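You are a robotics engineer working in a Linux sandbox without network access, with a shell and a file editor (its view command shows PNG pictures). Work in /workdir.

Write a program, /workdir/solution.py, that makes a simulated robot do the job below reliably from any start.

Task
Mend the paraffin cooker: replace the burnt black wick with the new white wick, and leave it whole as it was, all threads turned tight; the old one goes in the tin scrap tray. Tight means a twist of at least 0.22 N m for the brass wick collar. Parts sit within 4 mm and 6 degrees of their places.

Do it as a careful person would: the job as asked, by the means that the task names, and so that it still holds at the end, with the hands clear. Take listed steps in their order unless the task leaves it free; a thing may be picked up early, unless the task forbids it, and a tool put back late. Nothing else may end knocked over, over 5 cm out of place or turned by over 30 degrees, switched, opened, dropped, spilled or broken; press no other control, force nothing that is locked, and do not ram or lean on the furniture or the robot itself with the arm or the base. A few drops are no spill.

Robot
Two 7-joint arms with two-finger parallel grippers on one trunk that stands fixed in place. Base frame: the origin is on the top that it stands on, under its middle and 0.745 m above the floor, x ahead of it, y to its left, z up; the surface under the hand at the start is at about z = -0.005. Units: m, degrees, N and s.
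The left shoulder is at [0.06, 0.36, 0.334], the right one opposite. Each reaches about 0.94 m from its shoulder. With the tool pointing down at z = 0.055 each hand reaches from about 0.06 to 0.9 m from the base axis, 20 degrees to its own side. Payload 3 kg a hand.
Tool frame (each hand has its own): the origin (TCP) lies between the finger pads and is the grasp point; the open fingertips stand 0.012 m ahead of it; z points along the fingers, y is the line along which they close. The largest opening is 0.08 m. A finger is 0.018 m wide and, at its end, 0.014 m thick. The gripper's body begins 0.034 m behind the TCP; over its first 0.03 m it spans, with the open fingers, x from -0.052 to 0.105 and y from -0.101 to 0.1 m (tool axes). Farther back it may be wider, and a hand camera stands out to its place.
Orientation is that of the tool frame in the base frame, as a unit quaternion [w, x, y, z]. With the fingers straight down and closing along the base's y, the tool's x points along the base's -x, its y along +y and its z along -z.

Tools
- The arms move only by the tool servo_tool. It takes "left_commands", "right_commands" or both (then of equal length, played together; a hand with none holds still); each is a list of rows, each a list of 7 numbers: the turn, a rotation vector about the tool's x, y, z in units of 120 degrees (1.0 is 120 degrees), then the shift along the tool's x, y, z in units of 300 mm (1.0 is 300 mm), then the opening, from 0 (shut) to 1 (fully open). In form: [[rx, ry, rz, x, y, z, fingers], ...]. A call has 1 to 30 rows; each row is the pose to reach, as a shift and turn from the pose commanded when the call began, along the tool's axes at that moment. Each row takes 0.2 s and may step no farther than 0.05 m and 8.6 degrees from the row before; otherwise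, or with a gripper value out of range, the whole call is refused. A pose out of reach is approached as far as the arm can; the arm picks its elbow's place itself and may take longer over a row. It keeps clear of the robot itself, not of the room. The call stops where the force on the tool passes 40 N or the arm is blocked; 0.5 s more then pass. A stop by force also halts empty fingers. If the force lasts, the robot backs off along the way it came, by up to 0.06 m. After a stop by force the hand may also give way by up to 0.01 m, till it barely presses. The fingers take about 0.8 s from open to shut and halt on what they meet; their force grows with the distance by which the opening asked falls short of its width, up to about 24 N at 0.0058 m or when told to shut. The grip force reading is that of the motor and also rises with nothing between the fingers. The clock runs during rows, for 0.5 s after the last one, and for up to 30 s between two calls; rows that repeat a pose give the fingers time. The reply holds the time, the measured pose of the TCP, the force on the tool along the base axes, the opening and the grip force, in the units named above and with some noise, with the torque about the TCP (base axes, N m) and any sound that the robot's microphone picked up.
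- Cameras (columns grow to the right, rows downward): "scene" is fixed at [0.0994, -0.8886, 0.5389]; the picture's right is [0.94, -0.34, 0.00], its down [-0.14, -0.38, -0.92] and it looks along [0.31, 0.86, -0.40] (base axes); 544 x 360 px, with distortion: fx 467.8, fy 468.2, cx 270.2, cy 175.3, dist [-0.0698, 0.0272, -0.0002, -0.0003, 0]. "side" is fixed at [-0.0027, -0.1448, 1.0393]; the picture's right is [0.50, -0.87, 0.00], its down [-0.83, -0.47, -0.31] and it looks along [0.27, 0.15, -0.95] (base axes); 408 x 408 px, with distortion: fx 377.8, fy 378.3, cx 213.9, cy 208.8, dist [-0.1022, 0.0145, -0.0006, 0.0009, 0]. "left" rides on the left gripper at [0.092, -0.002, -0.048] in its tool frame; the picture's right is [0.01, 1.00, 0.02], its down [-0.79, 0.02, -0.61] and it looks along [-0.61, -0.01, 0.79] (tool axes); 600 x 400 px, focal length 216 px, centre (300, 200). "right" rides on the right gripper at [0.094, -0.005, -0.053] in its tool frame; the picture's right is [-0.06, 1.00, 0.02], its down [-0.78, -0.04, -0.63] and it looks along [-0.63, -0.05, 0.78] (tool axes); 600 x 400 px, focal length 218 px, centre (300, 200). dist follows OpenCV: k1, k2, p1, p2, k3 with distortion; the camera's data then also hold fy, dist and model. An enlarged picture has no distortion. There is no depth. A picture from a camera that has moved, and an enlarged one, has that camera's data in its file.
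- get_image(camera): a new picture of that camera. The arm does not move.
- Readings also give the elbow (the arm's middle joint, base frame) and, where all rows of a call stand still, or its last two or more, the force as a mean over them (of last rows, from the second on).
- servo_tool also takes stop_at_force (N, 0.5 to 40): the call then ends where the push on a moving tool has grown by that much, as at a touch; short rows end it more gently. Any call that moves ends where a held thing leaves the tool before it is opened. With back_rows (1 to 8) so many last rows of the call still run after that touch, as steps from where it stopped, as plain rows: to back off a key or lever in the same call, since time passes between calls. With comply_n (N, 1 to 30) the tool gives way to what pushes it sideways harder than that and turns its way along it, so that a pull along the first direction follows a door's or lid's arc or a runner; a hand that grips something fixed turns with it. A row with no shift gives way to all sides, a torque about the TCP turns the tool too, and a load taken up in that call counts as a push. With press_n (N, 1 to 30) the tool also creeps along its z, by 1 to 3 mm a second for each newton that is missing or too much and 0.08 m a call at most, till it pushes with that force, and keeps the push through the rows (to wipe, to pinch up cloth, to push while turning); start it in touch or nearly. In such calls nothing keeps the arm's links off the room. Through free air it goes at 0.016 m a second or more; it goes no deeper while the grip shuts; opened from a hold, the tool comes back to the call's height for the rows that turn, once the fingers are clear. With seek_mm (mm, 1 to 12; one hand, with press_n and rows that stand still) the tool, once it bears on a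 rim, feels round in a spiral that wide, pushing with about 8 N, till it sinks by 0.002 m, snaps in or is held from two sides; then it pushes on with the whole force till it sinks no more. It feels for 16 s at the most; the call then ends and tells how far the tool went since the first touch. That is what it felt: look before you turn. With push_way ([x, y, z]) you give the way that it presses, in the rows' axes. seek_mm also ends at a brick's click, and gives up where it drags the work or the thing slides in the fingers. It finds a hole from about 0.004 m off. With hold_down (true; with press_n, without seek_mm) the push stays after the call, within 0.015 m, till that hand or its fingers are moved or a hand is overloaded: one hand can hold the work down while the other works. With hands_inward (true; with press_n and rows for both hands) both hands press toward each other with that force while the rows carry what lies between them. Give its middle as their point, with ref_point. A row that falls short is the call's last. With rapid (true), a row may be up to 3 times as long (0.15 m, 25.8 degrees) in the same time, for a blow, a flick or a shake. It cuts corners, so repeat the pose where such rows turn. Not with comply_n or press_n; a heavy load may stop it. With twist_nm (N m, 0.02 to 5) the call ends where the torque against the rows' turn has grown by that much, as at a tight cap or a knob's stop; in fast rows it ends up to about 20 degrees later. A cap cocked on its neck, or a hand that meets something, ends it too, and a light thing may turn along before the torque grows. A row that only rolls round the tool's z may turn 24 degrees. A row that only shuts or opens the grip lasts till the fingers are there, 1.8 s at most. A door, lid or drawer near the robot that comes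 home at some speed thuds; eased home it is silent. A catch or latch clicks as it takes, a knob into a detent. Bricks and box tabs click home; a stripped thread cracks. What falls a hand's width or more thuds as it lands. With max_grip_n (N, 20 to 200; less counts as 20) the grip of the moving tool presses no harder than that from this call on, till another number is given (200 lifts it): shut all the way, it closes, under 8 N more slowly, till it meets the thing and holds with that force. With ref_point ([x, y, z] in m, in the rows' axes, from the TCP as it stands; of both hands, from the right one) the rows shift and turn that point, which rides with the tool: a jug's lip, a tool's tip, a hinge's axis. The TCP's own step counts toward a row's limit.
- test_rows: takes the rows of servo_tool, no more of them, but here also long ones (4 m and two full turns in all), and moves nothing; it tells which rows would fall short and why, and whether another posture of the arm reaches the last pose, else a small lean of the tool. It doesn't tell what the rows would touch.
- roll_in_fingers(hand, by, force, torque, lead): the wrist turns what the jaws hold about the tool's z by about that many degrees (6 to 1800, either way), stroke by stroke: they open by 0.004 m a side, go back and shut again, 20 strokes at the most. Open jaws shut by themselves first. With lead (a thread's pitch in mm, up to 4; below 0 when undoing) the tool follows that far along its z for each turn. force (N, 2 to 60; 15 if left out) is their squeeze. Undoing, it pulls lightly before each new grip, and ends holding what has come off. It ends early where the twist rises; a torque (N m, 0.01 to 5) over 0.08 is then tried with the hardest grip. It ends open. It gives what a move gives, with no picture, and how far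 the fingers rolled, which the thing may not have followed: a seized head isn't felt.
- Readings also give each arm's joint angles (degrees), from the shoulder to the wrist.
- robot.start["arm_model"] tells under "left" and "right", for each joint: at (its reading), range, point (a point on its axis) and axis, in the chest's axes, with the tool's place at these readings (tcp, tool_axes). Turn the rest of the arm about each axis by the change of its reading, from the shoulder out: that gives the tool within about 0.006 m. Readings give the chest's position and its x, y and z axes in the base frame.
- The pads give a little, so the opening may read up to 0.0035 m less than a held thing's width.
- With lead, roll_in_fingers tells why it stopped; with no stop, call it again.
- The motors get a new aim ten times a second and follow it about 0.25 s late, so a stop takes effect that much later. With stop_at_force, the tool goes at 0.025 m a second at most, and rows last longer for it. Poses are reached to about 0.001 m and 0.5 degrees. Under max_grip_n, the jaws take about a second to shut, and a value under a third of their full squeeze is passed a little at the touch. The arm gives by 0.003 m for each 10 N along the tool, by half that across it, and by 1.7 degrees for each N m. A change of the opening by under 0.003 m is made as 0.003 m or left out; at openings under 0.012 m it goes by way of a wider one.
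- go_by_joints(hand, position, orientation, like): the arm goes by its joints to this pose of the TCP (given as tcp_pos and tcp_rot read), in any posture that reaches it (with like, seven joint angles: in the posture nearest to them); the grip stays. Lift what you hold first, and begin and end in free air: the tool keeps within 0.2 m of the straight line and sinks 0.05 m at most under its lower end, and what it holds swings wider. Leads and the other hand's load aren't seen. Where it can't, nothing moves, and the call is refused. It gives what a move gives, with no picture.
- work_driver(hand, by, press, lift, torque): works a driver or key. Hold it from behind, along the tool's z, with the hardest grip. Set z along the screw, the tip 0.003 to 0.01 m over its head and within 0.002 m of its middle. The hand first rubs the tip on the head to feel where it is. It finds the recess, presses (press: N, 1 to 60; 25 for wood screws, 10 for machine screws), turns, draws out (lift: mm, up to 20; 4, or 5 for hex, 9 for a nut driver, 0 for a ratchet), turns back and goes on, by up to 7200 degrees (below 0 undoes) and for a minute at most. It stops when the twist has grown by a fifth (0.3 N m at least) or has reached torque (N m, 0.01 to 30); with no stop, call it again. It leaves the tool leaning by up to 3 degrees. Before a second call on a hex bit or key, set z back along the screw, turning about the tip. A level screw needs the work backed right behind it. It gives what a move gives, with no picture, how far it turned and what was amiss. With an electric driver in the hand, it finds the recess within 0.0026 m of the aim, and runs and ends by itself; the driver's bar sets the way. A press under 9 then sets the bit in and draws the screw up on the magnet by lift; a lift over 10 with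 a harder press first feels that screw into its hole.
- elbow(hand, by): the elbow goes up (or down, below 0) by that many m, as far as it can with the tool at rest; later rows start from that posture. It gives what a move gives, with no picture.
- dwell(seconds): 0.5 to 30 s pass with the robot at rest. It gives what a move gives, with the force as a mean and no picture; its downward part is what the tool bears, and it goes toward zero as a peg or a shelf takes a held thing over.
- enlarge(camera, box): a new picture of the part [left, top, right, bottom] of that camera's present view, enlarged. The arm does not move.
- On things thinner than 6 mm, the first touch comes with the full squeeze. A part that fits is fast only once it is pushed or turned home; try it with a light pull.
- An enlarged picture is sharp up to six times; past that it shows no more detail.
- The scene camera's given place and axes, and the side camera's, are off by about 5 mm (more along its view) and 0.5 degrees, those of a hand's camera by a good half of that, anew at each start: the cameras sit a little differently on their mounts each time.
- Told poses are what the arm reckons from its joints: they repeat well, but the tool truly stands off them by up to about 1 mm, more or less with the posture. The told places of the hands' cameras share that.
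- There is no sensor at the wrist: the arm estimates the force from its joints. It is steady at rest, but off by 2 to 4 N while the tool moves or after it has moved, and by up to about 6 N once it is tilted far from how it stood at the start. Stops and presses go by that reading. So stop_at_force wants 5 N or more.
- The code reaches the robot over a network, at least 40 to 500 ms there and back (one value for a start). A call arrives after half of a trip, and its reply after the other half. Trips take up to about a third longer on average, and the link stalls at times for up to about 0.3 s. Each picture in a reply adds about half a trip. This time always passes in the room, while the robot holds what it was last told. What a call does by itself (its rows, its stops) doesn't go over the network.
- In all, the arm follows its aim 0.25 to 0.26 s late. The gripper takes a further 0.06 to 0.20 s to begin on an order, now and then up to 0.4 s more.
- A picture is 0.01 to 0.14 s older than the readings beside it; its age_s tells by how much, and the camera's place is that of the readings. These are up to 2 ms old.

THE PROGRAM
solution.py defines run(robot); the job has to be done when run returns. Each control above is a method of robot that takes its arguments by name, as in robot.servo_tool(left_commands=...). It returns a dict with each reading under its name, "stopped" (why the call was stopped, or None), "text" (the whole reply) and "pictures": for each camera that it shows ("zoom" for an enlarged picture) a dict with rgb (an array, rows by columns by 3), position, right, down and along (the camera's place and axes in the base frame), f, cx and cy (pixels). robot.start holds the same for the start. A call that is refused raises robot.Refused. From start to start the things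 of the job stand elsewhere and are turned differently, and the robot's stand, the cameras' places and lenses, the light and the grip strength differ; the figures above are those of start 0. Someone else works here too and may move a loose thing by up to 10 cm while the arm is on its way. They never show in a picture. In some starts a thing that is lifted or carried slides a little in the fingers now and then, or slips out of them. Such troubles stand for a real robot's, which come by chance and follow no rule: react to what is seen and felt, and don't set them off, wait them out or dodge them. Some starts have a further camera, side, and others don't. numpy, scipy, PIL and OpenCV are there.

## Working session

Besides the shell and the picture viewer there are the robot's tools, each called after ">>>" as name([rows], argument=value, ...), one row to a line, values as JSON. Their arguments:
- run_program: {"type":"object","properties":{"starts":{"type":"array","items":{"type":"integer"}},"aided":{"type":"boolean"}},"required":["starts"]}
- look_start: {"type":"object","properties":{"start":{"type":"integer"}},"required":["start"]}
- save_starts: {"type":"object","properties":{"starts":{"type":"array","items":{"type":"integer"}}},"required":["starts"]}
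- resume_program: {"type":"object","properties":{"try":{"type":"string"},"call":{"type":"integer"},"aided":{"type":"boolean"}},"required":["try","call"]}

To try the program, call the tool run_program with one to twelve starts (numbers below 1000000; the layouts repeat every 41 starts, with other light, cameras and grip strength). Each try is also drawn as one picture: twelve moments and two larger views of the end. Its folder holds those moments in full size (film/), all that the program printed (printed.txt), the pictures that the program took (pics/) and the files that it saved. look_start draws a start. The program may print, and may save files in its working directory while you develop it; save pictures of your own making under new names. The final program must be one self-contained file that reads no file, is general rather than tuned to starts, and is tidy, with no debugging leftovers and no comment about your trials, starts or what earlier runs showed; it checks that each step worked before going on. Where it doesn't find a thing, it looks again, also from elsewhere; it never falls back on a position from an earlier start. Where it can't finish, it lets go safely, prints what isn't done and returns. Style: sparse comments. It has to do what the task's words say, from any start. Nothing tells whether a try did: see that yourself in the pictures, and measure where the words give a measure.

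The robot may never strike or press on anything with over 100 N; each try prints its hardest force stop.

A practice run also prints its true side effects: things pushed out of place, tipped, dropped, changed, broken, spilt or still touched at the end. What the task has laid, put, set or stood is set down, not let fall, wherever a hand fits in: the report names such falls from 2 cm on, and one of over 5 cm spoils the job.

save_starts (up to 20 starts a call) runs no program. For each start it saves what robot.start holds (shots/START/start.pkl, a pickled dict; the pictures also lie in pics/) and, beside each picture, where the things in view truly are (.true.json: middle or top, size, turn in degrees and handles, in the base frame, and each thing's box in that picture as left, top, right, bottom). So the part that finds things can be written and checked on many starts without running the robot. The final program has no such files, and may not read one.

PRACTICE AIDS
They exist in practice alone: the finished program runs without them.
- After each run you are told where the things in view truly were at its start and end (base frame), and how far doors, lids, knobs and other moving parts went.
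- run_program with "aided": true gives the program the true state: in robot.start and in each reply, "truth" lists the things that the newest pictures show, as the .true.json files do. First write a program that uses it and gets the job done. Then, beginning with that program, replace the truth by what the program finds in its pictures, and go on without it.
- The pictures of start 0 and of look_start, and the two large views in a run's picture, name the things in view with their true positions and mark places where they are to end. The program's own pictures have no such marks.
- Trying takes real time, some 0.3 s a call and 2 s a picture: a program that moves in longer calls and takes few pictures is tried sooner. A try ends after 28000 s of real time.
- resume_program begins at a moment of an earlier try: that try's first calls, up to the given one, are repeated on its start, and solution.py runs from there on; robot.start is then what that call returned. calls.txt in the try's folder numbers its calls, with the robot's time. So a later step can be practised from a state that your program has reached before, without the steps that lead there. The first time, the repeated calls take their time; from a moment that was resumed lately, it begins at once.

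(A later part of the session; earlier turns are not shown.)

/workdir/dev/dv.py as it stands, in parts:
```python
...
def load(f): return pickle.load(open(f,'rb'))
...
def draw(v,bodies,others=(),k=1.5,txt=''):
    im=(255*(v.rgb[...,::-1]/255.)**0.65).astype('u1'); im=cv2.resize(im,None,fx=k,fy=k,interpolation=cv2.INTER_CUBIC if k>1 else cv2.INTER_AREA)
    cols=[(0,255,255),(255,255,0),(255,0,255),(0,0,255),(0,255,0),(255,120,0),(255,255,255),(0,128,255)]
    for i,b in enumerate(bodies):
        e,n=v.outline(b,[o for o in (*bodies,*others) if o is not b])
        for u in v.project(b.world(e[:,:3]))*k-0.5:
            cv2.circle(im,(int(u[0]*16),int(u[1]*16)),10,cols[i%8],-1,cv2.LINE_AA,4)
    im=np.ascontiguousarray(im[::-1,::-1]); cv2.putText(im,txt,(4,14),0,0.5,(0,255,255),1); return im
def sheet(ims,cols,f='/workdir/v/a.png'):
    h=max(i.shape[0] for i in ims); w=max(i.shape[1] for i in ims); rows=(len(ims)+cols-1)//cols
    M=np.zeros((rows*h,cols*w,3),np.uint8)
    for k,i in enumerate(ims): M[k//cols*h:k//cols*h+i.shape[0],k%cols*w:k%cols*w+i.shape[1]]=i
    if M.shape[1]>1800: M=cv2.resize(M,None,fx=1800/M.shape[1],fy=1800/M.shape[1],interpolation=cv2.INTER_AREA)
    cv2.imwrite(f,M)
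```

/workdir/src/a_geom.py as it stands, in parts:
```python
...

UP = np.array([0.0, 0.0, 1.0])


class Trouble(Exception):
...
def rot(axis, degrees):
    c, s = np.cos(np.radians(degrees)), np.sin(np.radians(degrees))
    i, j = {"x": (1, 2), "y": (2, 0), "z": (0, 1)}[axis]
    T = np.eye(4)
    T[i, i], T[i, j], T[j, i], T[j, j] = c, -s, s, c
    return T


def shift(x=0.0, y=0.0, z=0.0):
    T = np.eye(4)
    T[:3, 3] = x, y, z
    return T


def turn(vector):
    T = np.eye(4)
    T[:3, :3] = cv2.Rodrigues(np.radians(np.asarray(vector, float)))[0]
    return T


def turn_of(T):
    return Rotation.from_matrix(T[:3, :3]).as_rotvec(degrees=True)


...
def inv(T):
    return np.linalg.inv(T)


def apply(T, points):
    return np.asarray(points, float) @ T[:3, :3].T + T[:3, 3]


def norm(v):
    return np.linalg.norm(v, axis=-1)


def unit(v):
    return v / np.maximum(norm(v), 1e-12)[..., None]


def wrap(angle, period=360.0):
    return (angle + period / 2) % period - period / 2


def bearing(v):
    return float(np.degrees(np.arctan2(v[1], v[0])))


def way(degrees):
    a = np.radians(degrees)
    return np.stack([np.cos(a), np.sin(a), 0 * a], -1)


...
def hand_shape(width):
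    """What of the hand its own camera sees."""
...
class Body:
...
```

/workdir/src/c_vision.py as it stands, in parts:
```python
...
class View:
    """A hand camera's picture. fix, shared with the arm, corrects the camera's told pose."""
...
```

```bash
cd /workdir && cat > src/d_arm.py <<'EOF'
# ---------------------------------------------------------------- arms

def facing(yaw, pitch=0.0):
    """Fingers down with the camera looking toward yaw; pitch raises the camera's side."""
    return rot("z", yaw) @ rot("y", 180 + pitch)


def eased(length):
    """Shares of a way of so many full-speed rows, starting and ending gently."""
    for n in itertools.count(1):
        speeds = np.minimum(np.minimum(np.arange(n), np.arange(n)[::-1]) * 0.4 + 0.2, 1)
        if speeds.sum() >= length:
            return np.cumsum(speeds) / speeds.sum()


class Arm:
    UPPER, FORE, CROOK, WRIST, HAND = 0.3266, 0.3928, 0.2116, 0.088, 0.207

    def __init__(self, robot, side, readings):
        self.robot, self.side, self.readings = robot, side, readings
        model = readings["arm_model"][side]
        self.shoulder = np.add(readings["chest position"], model["point"][0])
        self.mid_roll = np.mean(model["range"][6]) * np.sign(np.dot(model["axis"][6], model["tool_axes"][2]))
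        self.aim, self.opening, self.fix = self.pose, WIDE, np.zeros(6)
        self.lens = self.call("get_image", camera=side)["pictures"][side]
        self.mount = inv(self.pose) @ self.view(self.lens).told

    def call(self, name, **arguments):
        reply = getattr(self.robot, name)(**arguments)
        self.readings.update(reply)
        return reply

    def reading(self, name):
        return np.array(self.readings[f"{self.side}_{name}"], float)

    @property
    def pose(self):
        T = shift(*self.reading("tcp_pos"))
        T[:3, :3] = Rotation.from_quat(np.roll(self.reading("tcp_rot"), -1)).as_matrix()
        return T

    @property
    def width(self):
        return float(self.reading("width"))

    def posture(self, T):
        """Elbow, wrist, the last joint's roll and the slack in reach (m) at tool poses T."""
        z = T[..., :3, 2]
        flange = T[..., :3, 3] - self.HAND * z - self.shoulder
        hinge = unit(np.cross(UP, flange))
        for _ in range(5):
            out = unit(np.cross(z, hinge))
            wrist = flange - self.WRIST * out
            far, level = norm(wrist), unit(wrist * [1, 1, 0])
            fold = np.clip((self.UPPER ** 2 + far ** 2 - self.FORE ** 2) / (2 * self.UPPER * far), -1, 1)
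            rise = (np.arcsin(wrist[..., 2] / far) + np.arccos(fold))[..., None]
            elbow = self.UPPER * (level * np.cos(rise) + UP * np.sin(rise))
            side, line = np.cross(UP, level), unit(wrist - elbow)
            fore = line * np.cos(self.CROOK) + np.cross(side, line) * np.sin(self.CROOK)
            hinge = unit(np.cross(fore, z) + 1e-6 * side)
            hinge *= np.sign(dot(hinge, side))[..., None]
        bend = np.degrees(np.arctan2(dot(np.cross(fore, z), side), dot(fore, z)))
        roll = wrap(np.degrees(np.arctan2(dot(T[..., :3, 1], out), -dot(T[..., :3, 0], out))) - self.mid_roll)
        slack = np.min([far - 0.225, 0.7 - far, (bend - 4) / 400, (150 - bend) / 400,
                        (152 - abs(roll)) / 1000, level[..., 0] + 0.5], 0)
        return elbow + self.shoulder, wrist + self.shoulder, roll, slack

    def polar(self, T):
        """Radius and bearing from the shoulder, height, unwound yaw and the tool's lean."""
        p = T[:3, 3] - self.shoulder
        upright = T @ rot("y", 180)
        yaw = bearing([upright[0, 0] + upright[1, 1], upright[1, 0] - upright[0, 1]])
        near = bearing(p) - self.posture(T)[2] - self.mid_roll
        return np.array([norm(p[:2]), bearing(p), p[2], near + wrap(yaw - near),
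                         *turn_of(inv(facing(yaw)) @ T)[:2]])

    def between(self, a, b, shares, bulge=0.0):
        """Poses on the way from a to b, swinging round the shoulder."""
        qa, qb, poses = self.polar(a), self.polar(b), []
        for t in shares:
            r, angle, z, yaw, *lean = qa + t * (qb - qa)
            place = self.shoulder + (r + bulge * np.sin(np.pi * t)) * way(angle) + z * UP
            poses.append(shift(*place) @ facing(yaw) @ turn([*lean, 0]))
        return np.array(poses)

    def play(self, poses, **options):
        """Go through poses, one a row. Returns why it stopped, if it did."""
        now, axes = self.pose, self.aim[:3, :3]
        steps = [np.r_[turn_of(T @ inv(now)) @ axes, (T - now)[:3, 3] @ axes] for T in poses]
        rows = [[*map(float, np.r_[s[:3] / 120, s[3:] / 0.3]), float(self.opening / WIDE)] for s in steps]
        stopped = self.call("servo_tool", **{f"{self.side}_commands": rows}, **options)["stopped"]
        self.aim = self.aim @ shift(*steps[-1][3:]) @ turn(steps[-1][:3])
        if stopped or apart(self.aim, self.pose) > 0.003:
            self.aim = self.pose
        if stopped and "left the tool" in stopped:
            raise Lost
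        return stopped

    def move(self, goal, pace=0.036, bulge=0.0, **options):
        """Go to goal at pace metres a row. Returns why it stopped, if it did."""
        start = self.pose
        probe = self.between(start, goal, np.linspace(0, 1, 13), bulge)
        steps = inv(probe[:-1]) @ probe[1:]
        length = 12 * max(norm(steps[:, :3, 3]).max() / pace, norm(turn_of(steps)).max() / 7.8)
        legs = int(length // 27) + 1
        for leg in range(legs):
            stopped = self.play(self.between(start, goal, (leg + eased(length / legs)) / legs, bulge), **options)
            if stopped:
                return stopped

    def jaws(self, opening):
        self.opening = min(opening, WIDE)
        self.play([self.pose])

    def view(self, picture):
        return View(picture, Body(hand_shape(self.width), self.pose), self.fix)

    def look(self, points=None):
        """A picture, enlarged to frame the points."""
        if points is not None:
            size = np.array(self.lens["rgb"].shape[1::-1])
            q = apply(inv(self.pose @ self.mount), points)
            uv = [self.lens["cx"], self.lens["cy"]] + self.lens["f"] * q[:, :2] / np.maximum(q[:, 2:], 0.01)
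            lo, hi = np.clip(uv.min(0) - 12, 0, size), np.clip(uv.max(0) + 12, 0, size)
            extent = size * max(((hi - lo) / size).max(), 0.2)
            if extent[0] < 0.95 * size[0]:
                lo = np.clip((lo + hi - extent) / 2, 0, size - extent)
                box = [int(v) for v in (*lo, *(lo + extent))]
                return self.view(self.call("enlarge", camera=self.side, box=box)["pictures"]["zoom"])
        return self.view(self.call("get_image", camera=self.side)["pictures"][self.side])


EOF
python3 - <<'EOF'
import re
p='/workdir/src/a_geom.py'; s=open(p).read()
s=s.replace('''UP = np.array([0.0, 0.0, 1.0])
''','''UP = np.array([0.0, 0.0, 1.0])
WIDE = 0.08
''')
s=s.replace("Rotation.from_matrix(T[:3, :3])","Rotation.from_matrix(T[..., :3, :3])")
s=s.replace('''def unit(v):''','''def dot(a, b):
    return (a * b).sum(-1)


def apart(A, B):
    """How far two poses differ, a degree counting as a millimetre."""
    return norm((A - B)[:3, 3]) + norm(turn_of(inv(A) @ B)) / 1000


def unit(v):''')
open(p,'w').write(s)
EOF
cat > dev/log.py <<'EOF'

# ---- development logging
import pickle, time, traceback, os
LOG = {'n': 0, 'truth': {}}
_call, _view, _play = Arm.call, Arm.view, Arm.play
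np.set_printoptions(precision=4, suppress=True, linewidth=200)
def _call2(self, name, **a):
    r = _call(self, name, **a)
    t = r.get('truth') or []
    if isinstance(t, dict): t = t.get('things', [])
    for x in t: LOG['truth'][x['name']] = x
    ex = [l for l in r['text'].split('\n') if not l.startswith(('left_', 'right_', 'chest', 'clock', 'truth')) and 'allow a turn' not in l]
    if ex and name not in ('get_image', 'enlarge'): print('      !', name, ex)
    return r
def _view2(self, picture):
    v = _view(self, picture)
    LOG['n'] += 1; v.n = LOG['n']
    d = {k: w for k, w in picture.items() if k != 'rgb'}
    d.update(jpg=cv2.imencode('.png', picture['rgb'][..., ::-1])[1], side=self.side, pose=self.pose, width=self.width,
             fix=self.fix.copy(), T=dict(LOG['truth']), clock=self.readings['clock'])
    pickle.dump(d, open('v%03d.pkl' % v.n, 'wb'))
    return v
def _play2(self, poses, **o):
    try:
        return _play(self, poses, **o)
    finally:
        T = self.pose; q = self.polar(T); el, wr, roll, slack = self.posture(T)
        print('    %6.1f %s n%2d' % (self.readings['clock'], self.side[0], len(poses)), T[:3, 3], 'yaw %.0f p %.0f' % (q[3], q[5]),
              'err', np.round((T - poses[-1])[:3, 3] * 1000, 1), '%.2f' % norm(turn_of(inv(T) @ poses[-1])),
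              'F', self.reading('ft_force'), 'tz %.2f' % self.reading('torque')[2], 'w %.4f %.0f' % (self.width, self.reading('finger_force')),
              'el %.2f sl %.2f' % (norm(el - self.reading('elbow')), slack), self.reading('joint angles').round().astype(int), o or '')
Arm.call, Arm.view, Arm.play = _call2, _view2, _play2
EOF
cat > dev/s1.py <<'EOF'
def run(robot):
    readings=dict(robot.start)
    for x in robot.start['truth']: LOG['truth'][x['name']]=x
    L,R=[Arm(robot,s,readings) for s in('left','right')]
    for a in (L,R):
        a.move(shift(z=max(0.42-a.pose[2,3],0))@a.pose)
    R.move(shift(0.33,-0.40,0.42)@facing(0,28)); R.look()
    L.move(shift(0.33,0.0,0.42)@facing(-20,28)); L.look()
    L.move(shift(0.35,0.22,0.42)@facing(-10,28)); L.look()
    R.move(shift(0.32,-0.17,0.42)@facing(75,30)); R.look()
    t=LOG['truth']['green paraffin cooker tank']; C=np.array([*t['centre'][:2],0.11])
    pts=np.vstack([C+0.115*way(np.arange(0,360,30))+z*UP for z in(-0.06,0.08)])
    for a,home in((R,shift(0.33,-0.40,0.42)@facing(0,28)),(L,None)):
        b=bearing(C-a.shoulder); sg=-np.sign(a.mid_roll)
        for yaw,pitch,d in((b+sg*170,0,0.27),(b+sg*60,10,0.27),(b,38,0.26)) if a is R else ((b+sg*170,0,0.27),(b+sg*60,10,0.27),(b,0,0.27)):
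            T=facing(yaw,pitch); cam=T@a.mount
            T=shift(*(C-cam[:3,3]-d*cam[:3,2]))@T
            print('slack',a.posture(T)[3])
            if a.posture(T)[3]>0:
                a.move(T); a.look(pts)
        if home is not None: a.move(home)
EOF
cat src/*.py dev/log.py dev/s1.py > solution.py
```

```text
(no output)
```

>>> run_program(starts=[41,42,52,62], aided=true)

```text
start 41: the program ran to its end; ended at 45 s after 26 calls; force stops 0; side effects: none; picture: runs/012_start41/film.png
truly, at the start (base frame, m): green paraffin cooker tank middle [0.291, -0.125, 0.038], turned -78.0 degrees; new white wick middle [0.286, 0.036, 0.009], turned -73.0 degrees; flanged outer sleeve middle [0.291, -0.125, 0.099], turned -78.0 degrees; orange burner casing middle [0.291, -0.125, 0.1], turned -78.0 degrees; flame spreader middle [0.291, -0.125, 0.141], turned -78.0 degrees; black pot stand middle [0.291, -0.125, 0.108], turned -78.0 degrees; tin scrap tray top [0.171, 0.137, -0.002], turned -115.0 degrees; paraffin cooker leaflet middle [0.546, -0.186, 0.13], turned -100.0 degrees
truly, at the end (base frame, m): green paraffin cooker tank middle [0.291, -0.125, 0.038], turned -78.0 degrees; new white wick middle [0.286, 0.036, 0.009], turned -73.0 degrees; flanged outer sleeve middle [0.291, -0.125, 0.099], turned -78.0 degrees; orange burner casing middle [0.291, -0.125, 0.1], turned -78.0 degrees; flame spreader middle [0.291, -0.125, 0.141], turned -78.0 degrees; black pot stand middle [0.291, -0.125, 0.108], turned -78.0 degrees; tin scrap tray top [0.171, 0.137, -0.002], turned -115.0 degrees; paraffin cooker leaflet middle [0.546, -0.186, 0.13], turned -100.0 degrees; tin scrap tray middle [0.171, 0.137, 0.007], turned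 -115.0 degrees
       2.3 l n 7 [0.5553 0.0653 0.4202] yaw -0 p 0 err [-0.6  0.5  0.2] 0.00 F [ 0.1  0.9 -0.2] tz 0.15 w 0.0800 0 el 0.00 sl 0.08 [ 25   2   6 102   0  75  31] 
       3.9 r n 5 [ 0.4536 -0.3492  0.4199] yaw -0 p 0 err [-0.3 -0.1 -0.1] 0.00 F [-1.9 -1.8 -0.2] tz -0.03 w 0.0800 0 el 0.00 sl 0.11 [  2 -30  -1 135   0  75   2] 
       5.8 r n 7 [ 0.3305 -0.3999  0.4199] yaw -0 p 28 err [ 0.5  0.1 -0.1] 0.16 F [-1.1 -1.5  0.8] tz -0.10 w 0.0800 0 el 0.02 sl 0.11 [  0 -33  -4 135  -4 106  -4] 
       8.6 l n10 [ 0.3302 -0.0002  0.4197] yaw -20 p 28 err [ 0.2 -0.2 -0.3] 0.22 F [ 1.3  0.5 -1.8] tz 0.06 w 0.0800 0 el 0.00 sl 0.08 [ 32  -4  14 108  13 101  26] 
      11.3 l n10 [0.3501 0.2196 0.4203] yaw -10 p 28 err [ 0.1 -0.4  0.3] 0.14 F [ 0.8  1.5 -0.4] tz 0.27 w 0.0800 0 el 0.00 sl 0.10 [ 20 -24   1 128   6 103  12] 
      14.6 r n13 [ 0.3193 -0.1701  0.42  ] yaw 75 p 30 err [-0.7 -0.1  0. ] 0.10 F [-1.  -1.5  0.1] tz 0.15 w 0.0800 0 el 0.05 sl 0.12 [ 27 -27  16 131 -10 100 -35] 
slack 0.027045442834396426
      19.6 r n21 [ 0.3377 -0.0773  0.2854] yaw 216 p -0 err [ 0.  -0.2  0.4] 0.37 F [-0.5 -1.6  1.8] tz 0.09 w 0.0800 0 el 0.04 sl 0.03 [  65  -24  -19  150  -10   54 -163] 
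slack 0.08099416889394992
      23.7 r n17 [ 0.3117 -0.1546  0.2935] yaw 105 p 10 err [ 0.   0.4 -0.2] 0.20 F [ 0.2 -1.   0.8] tz -0.01 w 0.0800 0 el 0.02 sl 0.08 [ 38 -36   6 158  -6  63 -60] 
slack 0.10805180847681017
      26.6 r n11 [ 0.338  -0.094   0.2784] yaw 45 p 38 err [ 0.  -0.3  0. ] 0.29 F [-1.9 -2.2  0.7] tz -0.04 w 0.0800 0 el 0.00 sl 0.11 [ 27   0  17 125  -1  93  -1] 
      30.2 r n14 [ 0.3296 -0.4004  0.4197] yaw 0 p 28 err [-0.4 -0.4 -0.3] 0.32 F [-1.8 -1.9 -1.5] tz -0.27 w 0.0800 0 el 0.03 sl 0.11 [  4 -33  -8 135  -5 106  -2] 
slack 0.02747029651912493
      34.1 l n17 [0.3856 0.0298 0.352 ] yaw -122 p 14 err [ 0.2 -0.  -0.1] 0.37 F [1.6 2.6 1.1] tz 0.10 w 0.0800 0 el 0.01 sl 0.13 [ 41 -13   9 130 -12  68 -67] 
      38.1 l n17 [ 0.3158 -0.1881  0.2841] yaw -235 p -0 err [0.2 0.2 0.2] 0.26 F [1.  0.9 0.1] tz 0.12 w 0.0800 0 el 0.01 sl 0.03 [  54   12   11  110   -3   58 -168] 
slack 0.14057300599565772
      42.2 l n17 [ 0.3247 -0.1056  0.2921] yaw -125 p 10 err [ 0.4  0.3 -0.6] 0.21 F [ 0.2  1.1 -0.1] tz 0.10 w 0.0800 0 el 0.00 sl 0.14 [ 56   3   7 120 -10  62 -56] 
slack 0.10902249886263343
      45.2 l n11 [ 0.2778 -0.0587  0.2842] yaw -65 p 0 err [ 0.1 -0.3  0.3] 0.36 F [0.8 0.6 0.1] tz 0.02 w 0.0800 0 el 0.01 sl 0.11 [ 54 -10   8 137   2  53  -3]

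start 42: the program ran to its end; ended at 51 s after 26 calls; force stops 0; side effects: none; picture: runs/012_start42/film.png
truly, at the start (base frame, m): green paraffin cooker tank middle [0.259, -0.116, 0.047], turned -108.0 degrees; new white wick middle [0.313, 0.091, 0.016], turned 103.0 degrees; flanged outer sleeve middle [0.259, -0.116, 0.113], turned -108.0 degrees; orange burner casing middle [0.259, -0.116, 0.114], turned -108.0 degrees; flame spreader middle [0.259, -0.116, 0.158], turned -108.0 degrees; black pot stand middle [0.259, -0.116, 0.122], turned -108.0 degrees; brass wick collar middle [0.259, -0.116, 0.065], turned -108.0 degrees; tin scrap tray top [0.397, 0.199, 0.003], turned -105.0 degrees; paraffin cooker leaflet middle [0.595, -0.017, 0.125], turned -92.0 degrees
truly, at the end (base frame, m): green paraffin cooker tank middle [0.259, -0.116, 0.047], turned -108.0 degrees; new white wick middle [0.313, 0.091, 0.016], turned 103.0 degrees; flanged outer sleeve middle [0.259, -0.116, 0.113], turned -108.0 degrees; orange burner casing middle [0.259, -0.116, 0.114], turned -108.0 degrees; flame spreader middle [0.259, -0.116, 0.158], turned -108.0 degrees; black pot stand middle [0.259, -0.116, 0.122], turned -108.0 degrees; brass wick collar middle [0.259, -0.116, 0.065], turned -108.0 degrees; tin scrap tray top [0.397, 0.199, 0.003], turned -105.0 degrees; paraffin cooker leaflet middle [0.595, -0.017, 0.125], turned -92.0 degrees; tin scrap tray middle [0.397, 0.199, 0.011], turned -105.0 degrees
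       2.3 l n 5 [0.6743 0.1153 0.4201] yaw 0 p 0 err [-0.2 -0.1  0.1] 0.00 F [ 1.3  1.3 -1.7] tz 0.01 w 0.0799 0 el 0.02 sl 0.06 [11 20 14 80 -5 81 24] 
       4.0 r n 5 [ 0.5817 -0.3846  0.4203] yaw -0 p -0 err [-0.1  0.2  0.3] 0.00 F [ 0.1 -0.9 -0.9] tz -0.07 w 0.0799 0 el 0.00 sl 0.11 [ -2  -7   0 114   0  73  -3] 
       6.7 r n10 [ 0.3295 -0.4003  0.4203] yaw -0 p 28 err [-0.5 -0.3  0.3] 0.02 F [ 0.3 -0.6  0. ] tz -0.05 w 0.0799 0 el 0.01 sl 0.11 [ -4 -33  -2 135  -4 106  -5] 
      10.5 l n14 [ 0.3302 -0.0005  0.42  ] yaw -20 p 28 err [ 0.2 -0.5  0. ] 0.18 F [ 3.8 -0.2 -1.3] tz 0.11 w 0.0799 0 el 0.01 sl 0.08 [ 21  -4  25 108  14 101  26] 
      13.5 l n10 [0.3498 0.221  0.4196] yaw -10 p 28 err [-0.2  1.  -0.4] 0.29 F [ 1.7 -0.5  1.2] tz 0.08 w 0.0799 0 el 0.02 sl 0.10 [ 10 -25   9 128   8 104   8] 
      17.1 r n13 [ 0.3202 -0.17    0.42  ] yaw 75 p 30 err [ 0.2 -0.   0. ] 0.18 F [ 0.6 -0.4 -0.3] tz -0.35 w 0.0799 0 el 0.05 sl 0.12 [ 24 -28  18 131  -9 100 -36] 
slack 0.02272992220040129
      22.6 r n22 [ 0.3153 -0.0909  0.2794] yaw 221 p -0 err [-0.1 -0.3 -0.8] 0.27 F [-0.2  0.1  0.2] tz 0.11 w 0.0799 0 el 0.05 sl 0.02 [  65  -29  -19  154  -11   54 -165] 
slack 0.04787646406825599
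      27.0 r n17 [ 0.2531 -0.1491  0.2881] yaw 111 p 10 err [0.3 0.1 0.2] 0.07 F [-0.8  0.9  0.1] tz -0.09 w 0.0799 0 el 0.05 sl 0.05 [ 41 -44  12 163  -1  65 -62] 
slack 0.10544911159707712
      30.2 r n11 [ 0.2816 -0.0605  0.2708] yaw 51 p 38 err [-0.6  0.3  0.2] 0.49 F [-0.4 -1.   0.7] tz -0.11 w 0.0799 0 el 0.00 sl 0.11 [ 26  -1  27 128   2  92   1] 
      34.2 r n15 [ 0.3298 -0.4003  0.4204] yaw 0 p 28 err [-0.2 -0.3  0.4] 0.58 F [-0.2 -1.2  0.2] tz -0.16 w 0.0799 0 el 0.01 sl 0.11 [ -2 -33  -3 135  -4 105  -5] 
slack 0.02589513204476441
      38.5 l n18 [0.3702 0.0385 0.3554] yaw -124 p 14 err [-0.2 -0.7  0.3] 0.15 F [1.7 3.3 0.7] tz -0.18 w 0.0799 0 el 0.03 sl 0.13 [ 34 -17  16 132 -10  68 -70] 
      42.8 l n18 [ 0.2907 -0.1627  0.2904] yaw -237 p -0 err [ 0.3 -0.1 -0.4] 0.27 F [ 3.4  0.1 -0.1] tz -0.02 w 0.0799 0 el 0.01 sl 0.03 [  48    7   18  117   -2   57 -170] 
slack 0.14244004075377525
      47.3 l n17 [ 0.2728 -0.0955  0.2978] yaw -127 p 10 err [0.3 0.7 0. ] 0.19 F [ 0.3 -2.   0.2] tz 0.02 w 0.0799 0 el 0.01 sl 0.14 [ 47  -3  20 126  -9  62 -56] 
slack 0.10684137183820502
      50.5 l n11 [ 0.2359 -0.0651  0.2915] yaw -67 p 0 err [-0.2 -0.5  0.7] 0.25 F [ 1.9 -0.1  1.3] tz 0.04 w 0.0799 0 el 0.03 sl 0.11 [ 45 -13  22 138   6  54  -4]

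start 52: the program ran to its end; ended at 46 s after 26 calls; force stops 0; side effects: none; picture: runs/012_start52/film.png
truly, at the start (base frame, m): green paraffin cooker tank middle [0.19, -0.155, 0.037], turned -109.0 degrees; new white wick middle [0.098, 0.042, 0.006], turned 27.0 degrees; flanged outer sleeve middle [0.19, -0.155, 0.103], turned -109.0 degrees; orange burner casing middle [0.19, -0.155, 0.104], turned -109.0 degrees; flame spreader middle [0.19, -0.155, 0.147], turned -109.0 degrees; black pot stand middle [0.19, -0.155, 0.112], turned -109.0 degrees; brass wick collar middle [0.19, -0.155, 0.055], turned -109.0 degrees; tin scrap tray top [0.22, 0.059, -0.006], turned 85.0 degrees; paraffin cooker leaflet middle [0.438, -0.143, 0.133], turned -92.0 degrees
truly, at the end (base frame, m): green paraffin cooker tank middle [0.19, -0.155, 0.037], turned -109.0 degrees; new white wick middle [0.098, 0.042, 0.006], turned 27.0 degrees; flanged outer sleeve middle [0.19, -0.155, 0.103], turned -109.0 degrees; orange burner casing middle [0.19, -0.155, 0.104], turned -109.0 degrees; flame spreader middle [0.19, -0.155, 0.147], turned -109.0 degrees; black pot stand middle [0.19, -0.155, 0.112], turned -109.0 degrees; brass wick collar middle [0.19, -0.155, 0.055], turned -109.0 degrees; tin scrap tray top [0.22, 0.059, -0.006], turned 85.0 degrees; paraffin cooker leaflet middle [0.438, -0.143, 0.133], turned -92.0 degrees; tin scrap tray middle [0.22, 0.059, 0.002], turned 85.0 degrees
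       1.8 l n 4 [ 0.4849 -0.0243  0.4196] yaw 0 p -0 err [-0.6  0.2 -0.4] 0.00 F [-1.8  0.9 -1.5] tz 0.00 w 0.0800 0 el 0.00 sl 0.06 [ 36   2   7 103   0  75  42] 
       3.6 r n 6 [ 0.3358 -0.4497  0.4202] yaw 0 p -0 err [0.2 0.5 0.2] 0.00 F [ 0.  -0.5  1.1] tz 0.00 w 0.0800 0 el 0.10 sl 0.13 [  5 -53 -16 148 -13  84  -4] 
       5.6 r n 7 [ 0.3299 -0.4001  0.4203] yaw 0 p 28 err [-0.1 -0.1  0.3] 0.26 F [ 0.8 -0.6  0.6] tz 0.22 w 0.0800 0 el 0.04 sl 0.11 [  8 -34 -12 135  -6 106   0] 
       7.8 l n 7 [ 0.3299 -0.0008  0.42  ] yaw -20 p 28 err [-0.1 -0.8  0. ] 0.34 F [-1.5  1.3 -0.6] tz 0.24 w 0.0800 0 el 0.00 sl 0.08 [ 37  -4  10 108  13 101  26] 
      10.6 l n10 [0.3505 0.2208 0.4203] yaw -10 p 28 err [0.5 0.8 0.3] 0.21 F [-0.9  1.9  0.1] tz 0.19 w 0.0800 0 el 0.01 sl 0.10 [ 27 -24  -5 128   4 103  13] 
      14.0 r n13 [ 0.3203 -0.1702  0.4205] yaw 75 p 30 err [ 0.3 -0.2  0.5] 0.28 F [0.4 0.9 1.2] tz 0.04 w 0.0800 0 el 0.02 sl 0.12 [ 36 -26   8 130 -12 101 -32] 
slack 0.02734129782119129
      19.4 r n23 [ 0.2301 -0.0877  0.2706] yaw 227 p 0 err [0.2 0.9 0. ] 0.36 F [-2.2 -0.7  0.3] tz -0.13 w 0.0800 0 el 0.09 sl 0.03 [  82  -41  -25  163  -19   57 -154] 
slack 0.0024549926480086637
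      23.6 r n17 [ 0.2246 -0.1896  0.2813] yaw 118 p 10 err [-0.7 -0.1 -0. ] 0.51 F [ 0.1  1.  -0.2] tz -0.07 w 0.0800 0 el 0.01 sl 0.00 [ 50 -58   2 172  -8  70 -64] 
slack 0.10863790425589757
      26.6 r n11 [ 0.2236 -0.1302  0.2733] yaw 57 p 38 err [ 0.2 -0.1  0. ] 0.30 F [1.  0.5 0.8] tz 0.20 w 0.0800 0 el 0.03 sl 0.11 [ 35 -18  20 145   3  90  -6] 
      29.8 r n12 [ 0.3295 -0.4004  0.4195] yaw 0 p 28 err [-0.5 -0.4 -0.5] 0.29 F [-0.7 -0.1 -1.3] tz 0.15 w 0.0800 0 el 0.03 sl 0.11 [  5 -33  -9 135  -6 106  -2] 
slack 0.025509234858487047
      34.0 l n18 [0.3474 0.0169 0.3544] yaw -128 p 14 err [-0.2 -0.2 -1.1] 0.38 F [0.1 2.5 0.2] tz -0.15 w 0.0800 0 el 0.01 sl 0.13 [ 50 -16   5 132 -13  68 -68] 
      38.3 l n18 [ 0.2146 -0.1909  0.2908] yaw -246 p -0 err [0.  0.6 0.3] 0.25 F [-1.   1.5  0.5] tz 0.08 w 0.0800 0 el 0.01 sl 0.03 [  64    7   10  117   -2   57 -170] 
slack 0.14379293118075304
      42.5 l n17 [ 0.1931 -0.1417  0.2953] yaw -136 p 10 err [ 0.2  0.  -0. ] 0.29 F [-0.1  1.4 -1.2] tz -0.11 w 0.0800 0 el 0.00 sl 0.14 [ 66   0  12 123 -10  62 -53] 
slack 0.10612097020623071
      45.5 l n11 [ 0.1719 -0.115   0.2907] yaw -76 p -0 err [-0.2 -0.2  0.2] 0.24 F [-1.4  1.8 -0.9] tz 0.00 w 0.0800 0 el 0.00 sl 0.11 [ 70  -8   7 134   1  54   0]

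start 62: the program crashed; ended at 31 s after 21 calls; force stops 1, the hardest at 59 N; side effects: none; picture: runs/012_start62/film.png
truly, at the start (base frame, m): green paraffin cooker tank middle [0.184, 0.159, 0.036], turned -10.0 degrees; new white wick middle [0.235, 0.47, 0.007], turned -146.0 degrees; flanged outer sleeve middle [0.184, 0.159, 0.096], turned -10.0 degrees; orange burner casing middle [0.184, 0.159, 0.097], turned -10.0 degrees; flame spreader middle [0.184, 0.159, 0.137], turned -10.0 degrees; black pot stand middle [0.184, 0.159, 0.104], turned -10.0 degrees; brass wick collar middle [0.184, 0.159, 0.052], turned -10.0 degrees; paraffin cooker leaflet middle [0.532, 0.364, 0.121], turned -80.0 degrees
truly, at the end (base frame, m): green paraffin cooker tank middle [0.184, 0.159, 0.036], turned -10.0 degrees; new white wick middle [0.235, 0.47, 0.007], turned -146.0 degrees; flanged outer sleeve middle [0.184, 0.159, 0.096], turned -10.0 degrees; orange burner casing middle [0.184, 0.159, 0.097], turned -10.0 degrees; flame spreader middle [0.184, 0.159, 0.137], turned -10.0 degrees; black pot stand middle [0.184, 0.159, 0.104], turned -10.0 degrees; brass wick collar middle [0.184, 0.159, 0.052], turned -10.0 degrees; tin scrap tray top [0.16, 0.572, -0.004], turned -119.0 degrees; paraffin cooker leaflet middle [0.532, 0.364, 0.121], turned -80.0 degrees
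    ! servo_tool ['right hand out of reach, approached as far as the arm can: row 7 (row 7: the arm would meet the other arm; short by 0.006 m and 5.0 degrees)', 'stops so far: 1, the hardest at 59 N']
      28.5 r n11 [0.2059 0.1843 0.2815] yaw 101 p 27 err [  3.3 -28.7   7.2] 26.30 F [ 1.2 -3.1  3.6] tz -0.03 w 0.0799 0 el 0.01 sl 0.10 [ 71  21   8  95 -12  90 -18] 
      ! servo_tool ['right hand out of reach, approached as far as the arm can: row 3 (row 3: the arm would meet the other arm; short by 0.009 m and 1.0 degrees)', 'stops so far: 1, the hardest at 59 N']
      29.9 r n27 [0.2468 0.1523 0.2892] yaw 95 p 28 err [ -83.2  552.3 -130.8] 95.58 F [-8.   4.1  0.3] tz 0.79 w 0.0799 0 el 0.01 sl 0.12 [ 68  18   6  99 -12  90 -18] 
slack 0.027404753184103813
      ! servo_tool ['left hand out of reach, approached as far as the arm can: row 2 (row 2: the arm would meet the other arm; short by 0.006 m and 5.0 degrees)', 'stops so far: 1, the hardest at 59 N']
      30.9 l n17 [0.3489 0.2304 0.4167] yaw -10 p 29 err [59.4 73.  64.7] 109.44 F [ 7.2 -2.3  1. ] tz 0.43 w 0.0799 0 el 0.06 sl 0.10 [ -4 -26  21 128  10 105   2] 
      30.9 l n17 [0.3489 0.2304 0.4167] yaw -10 p 29 err [135.4 123.3 129.3] 143.34 F [ 7.2 -2.3  1. ] tz 0.43 w 0.0799 0 el 0.06 sl 0.10 [ -4 -26  21 128  10 105   2] 
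Traceback (most recent call last):
  File "solution.py", line 580, in run
    a.move(T); a.look(pts)
    ~~~~~~^^^
  File "solution.py", line 503, in move
    stopped = self.play(self.between(start, goal, (leg + eased(length / legs)) / legs, bulge), **options)
  File "solution.py", line 553, in _play2
    return _play(self, poses, **o)
  File "solution.py", line 487, in play
    stopped = self.call("servo_tool", **{f"{self.side}_commands": rows}, **options)["stopped"]
              ~~~~~~~~~^^^^^^^^^^^^^^^^^^^^^^^^^^^^^^^^^^^^^^^^^^^^^^^^^^^^^^^^^^^^
  File "solution.py", line 536, in _call2
    r = _call(self, name, **a)
  File "solution.py", line 425, in call
    reply = getattr(self.robot, name)(**arguments)
Refused: row 1 steps farther than a row can; nothing moved
```

```bash
cd /workdir && cat runs/012_start62/printed.txt | head -20 | cut -c1-260; cat >> dev/dv.py <<'EOF'
def getview(f,fix=None):
    p=load(f); p['rgb']=cv2.imdecode(p['jpg'],1)[...,::-1]
    v=View(p,Body(hand_shape(p['width']),p['pose']),p['fix'] if fix is None else fix[p['side']]); v.T=p['T']; v.name=f; v.side=p['side']; v.tool=p['pose']; v.clock=p['clock']; v.width=p['width']; return v
def views_of(d,fix=None): return [getview(f,fix) for f in sorted(glob.glob('/workdir/runs/'+d+'/v*.pkl'))]
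EOF
cd dev && python3 - <<'EOF'
from dv import *
ims=[]
for d in('012_start41','012_start52','012_start62'):
    vs=views_of(d); ims+=[draw(v,[],k=1,txt=v.name[-20:]) for v in vs[2:6]+vs[6:8]]
sheet(ims,3)
EOF
```

```text
       1.7 l n 4 [0.4322 0.5136 0.4199] yaw -0 p 0 err [-0.3 -0.4 -0.1] 0.00 F [ 1.2  0.1 -1.7] tz -0.05 w 0.0799 0 el 0.00 sl 0.13 [-22 -28  -1 134   0  74 -22] 
       3.3 r n 5 [0.533  0.0026 0.4203] yaw 0 p 0 err [0.  0.  0.3] 0.00 F [-0.6 -0.5 -0.3] tz -0.05 w 0.0799 0 el 0.00 sl 0.07 [33  6  5 98 -1 76 38] 
       7.8 r n19 [ 0.3294 -0.3998  0.4198] yaw 0 p 28 err [-0.6  0.2 -0.2] 0.17 F [ 0.5 -0.2  0.4] tz 0.09 w 0.0799 0 el 0.06 sl 0.11 [ 13 -34 -15 135  -8 106   2] 
      12.3 l n19 [0.3298 0.0005 0.4215] yaw -20 p 28 err [-0.2  0.5  1.5] 0.29 F [ 3.3  1.1 -0.7] tz 0.10 w 0.0799 0 el 0.02 sl 0.08 [  8  -5  38 108  14 102  24] 
      15.1 l n10 [0.3506 0.2198 0.4193] yaw -10 p 28 err [ 0.6 -0.2 -0.7] 0.46 F [ 1.5 -0.2 -1.7] tz 0.07 w 0.0799 0 el 0.06 sl 0.10 [ -4 -26  21 128  11 105   3] 
      18.3 r n12 [ 0.3201 -0.17    0.4205] yaw 75 p 30 err [0.1 0.  0.5] 0.44 F [ 0.4 -2.8  2.1] tz 0.04 w 0.0799 0 el 0.01 sl 0.12 [ 40 -26   5 130 -13 102 -30] 
slack 0.026492408985220664
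      ! servo_tool ['stops so far: 1, the hardest at 59 N', 'stopped in row 21 (right hand): the force on the tool passed its limit at 59 N (the readings are from after the stop) (hand on the other arm); the commanded pose is now the measured one']
      23.2 r n25 [0.2709 0.1358 0.3106] yaw 208 p 7 err [ 67.4 -82.1  27.7] 39.47 F [-1.6 -6.  -0.4] tz -0.08 w 0.0799 0 el 0.00 sl 0.06 [  67   -4    1  129   -2   47 -140] 
slack 0.14154400526277605
      ! servo_tool ['stops so far: 1, the hardest at 59 N']
      26.3 r n12 [0.2112 0.1397 0.2907] yaw 138 p 11 err [ 1.  -2.1 -0.3] 1.89 F [ 1.1 -1.4  2.2] tz 0.12 w 0.0799 0 el 0.00 sl 0.14 [ 68   1   9 122 -11  63 -56] 
slack 0.03257170256427555
      ! servo_tool ['right hand out of reach, approached as far as the arm can: row 7 (row 7: the arm would meet the other arm; short by 0.006 m and 5.0 degrees)', 'stops so far: 1, the hardest at 59 N']
      28.5 r n11 [0.2059 0.1843 0.2815] yaw 101 p 27 err [  3.3 -28.7   7.2] 26.30 F [ 1.2 -3.1  3.6] tz -0.03 w 0.0799 0 el 0.01 sl 0.10 [ 71  21   8  95 -12  90 -18] 
      ! servo_tool ['right hand out of reach, approached as far as the arm can: row 3 (row 3: the arm would meet the other arm; short by 0.009 m and 1.0 degrees)', 'stops so far: 1, the hardest at 59 N']
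      29.9 r n27 [0.2468 0.1523 0.2892] yaw 95 p 28 err [ -83.2  552.3 -130.8] 95.58 F [-8.   4.1  0.3] tz 0.79 w 0.0799 0 el 0.01 sl 0.12 [ 68  18   6  99 -12  90 -18] 
slack 0.027404753184103813
      ! servo_tool ['left hand out of reach, approached as far as the arm can: row 2 (row 2: the arm would meet the other arm; short by 0.006 m and 5.0 degrees)', 'stops so far: 1, the hardest at 59 N']
      30.9 l n17 [0.3489 0.2304 0.4167] yaw -10 p 29 err [59.4 73.  64.7] 109.44 F [ 7.2 -2.3  1. ] tz 0.43 w 0.0799 0 el 0.06 sl 0.10 [ -4 -26  21 128  10 105   2] 
```

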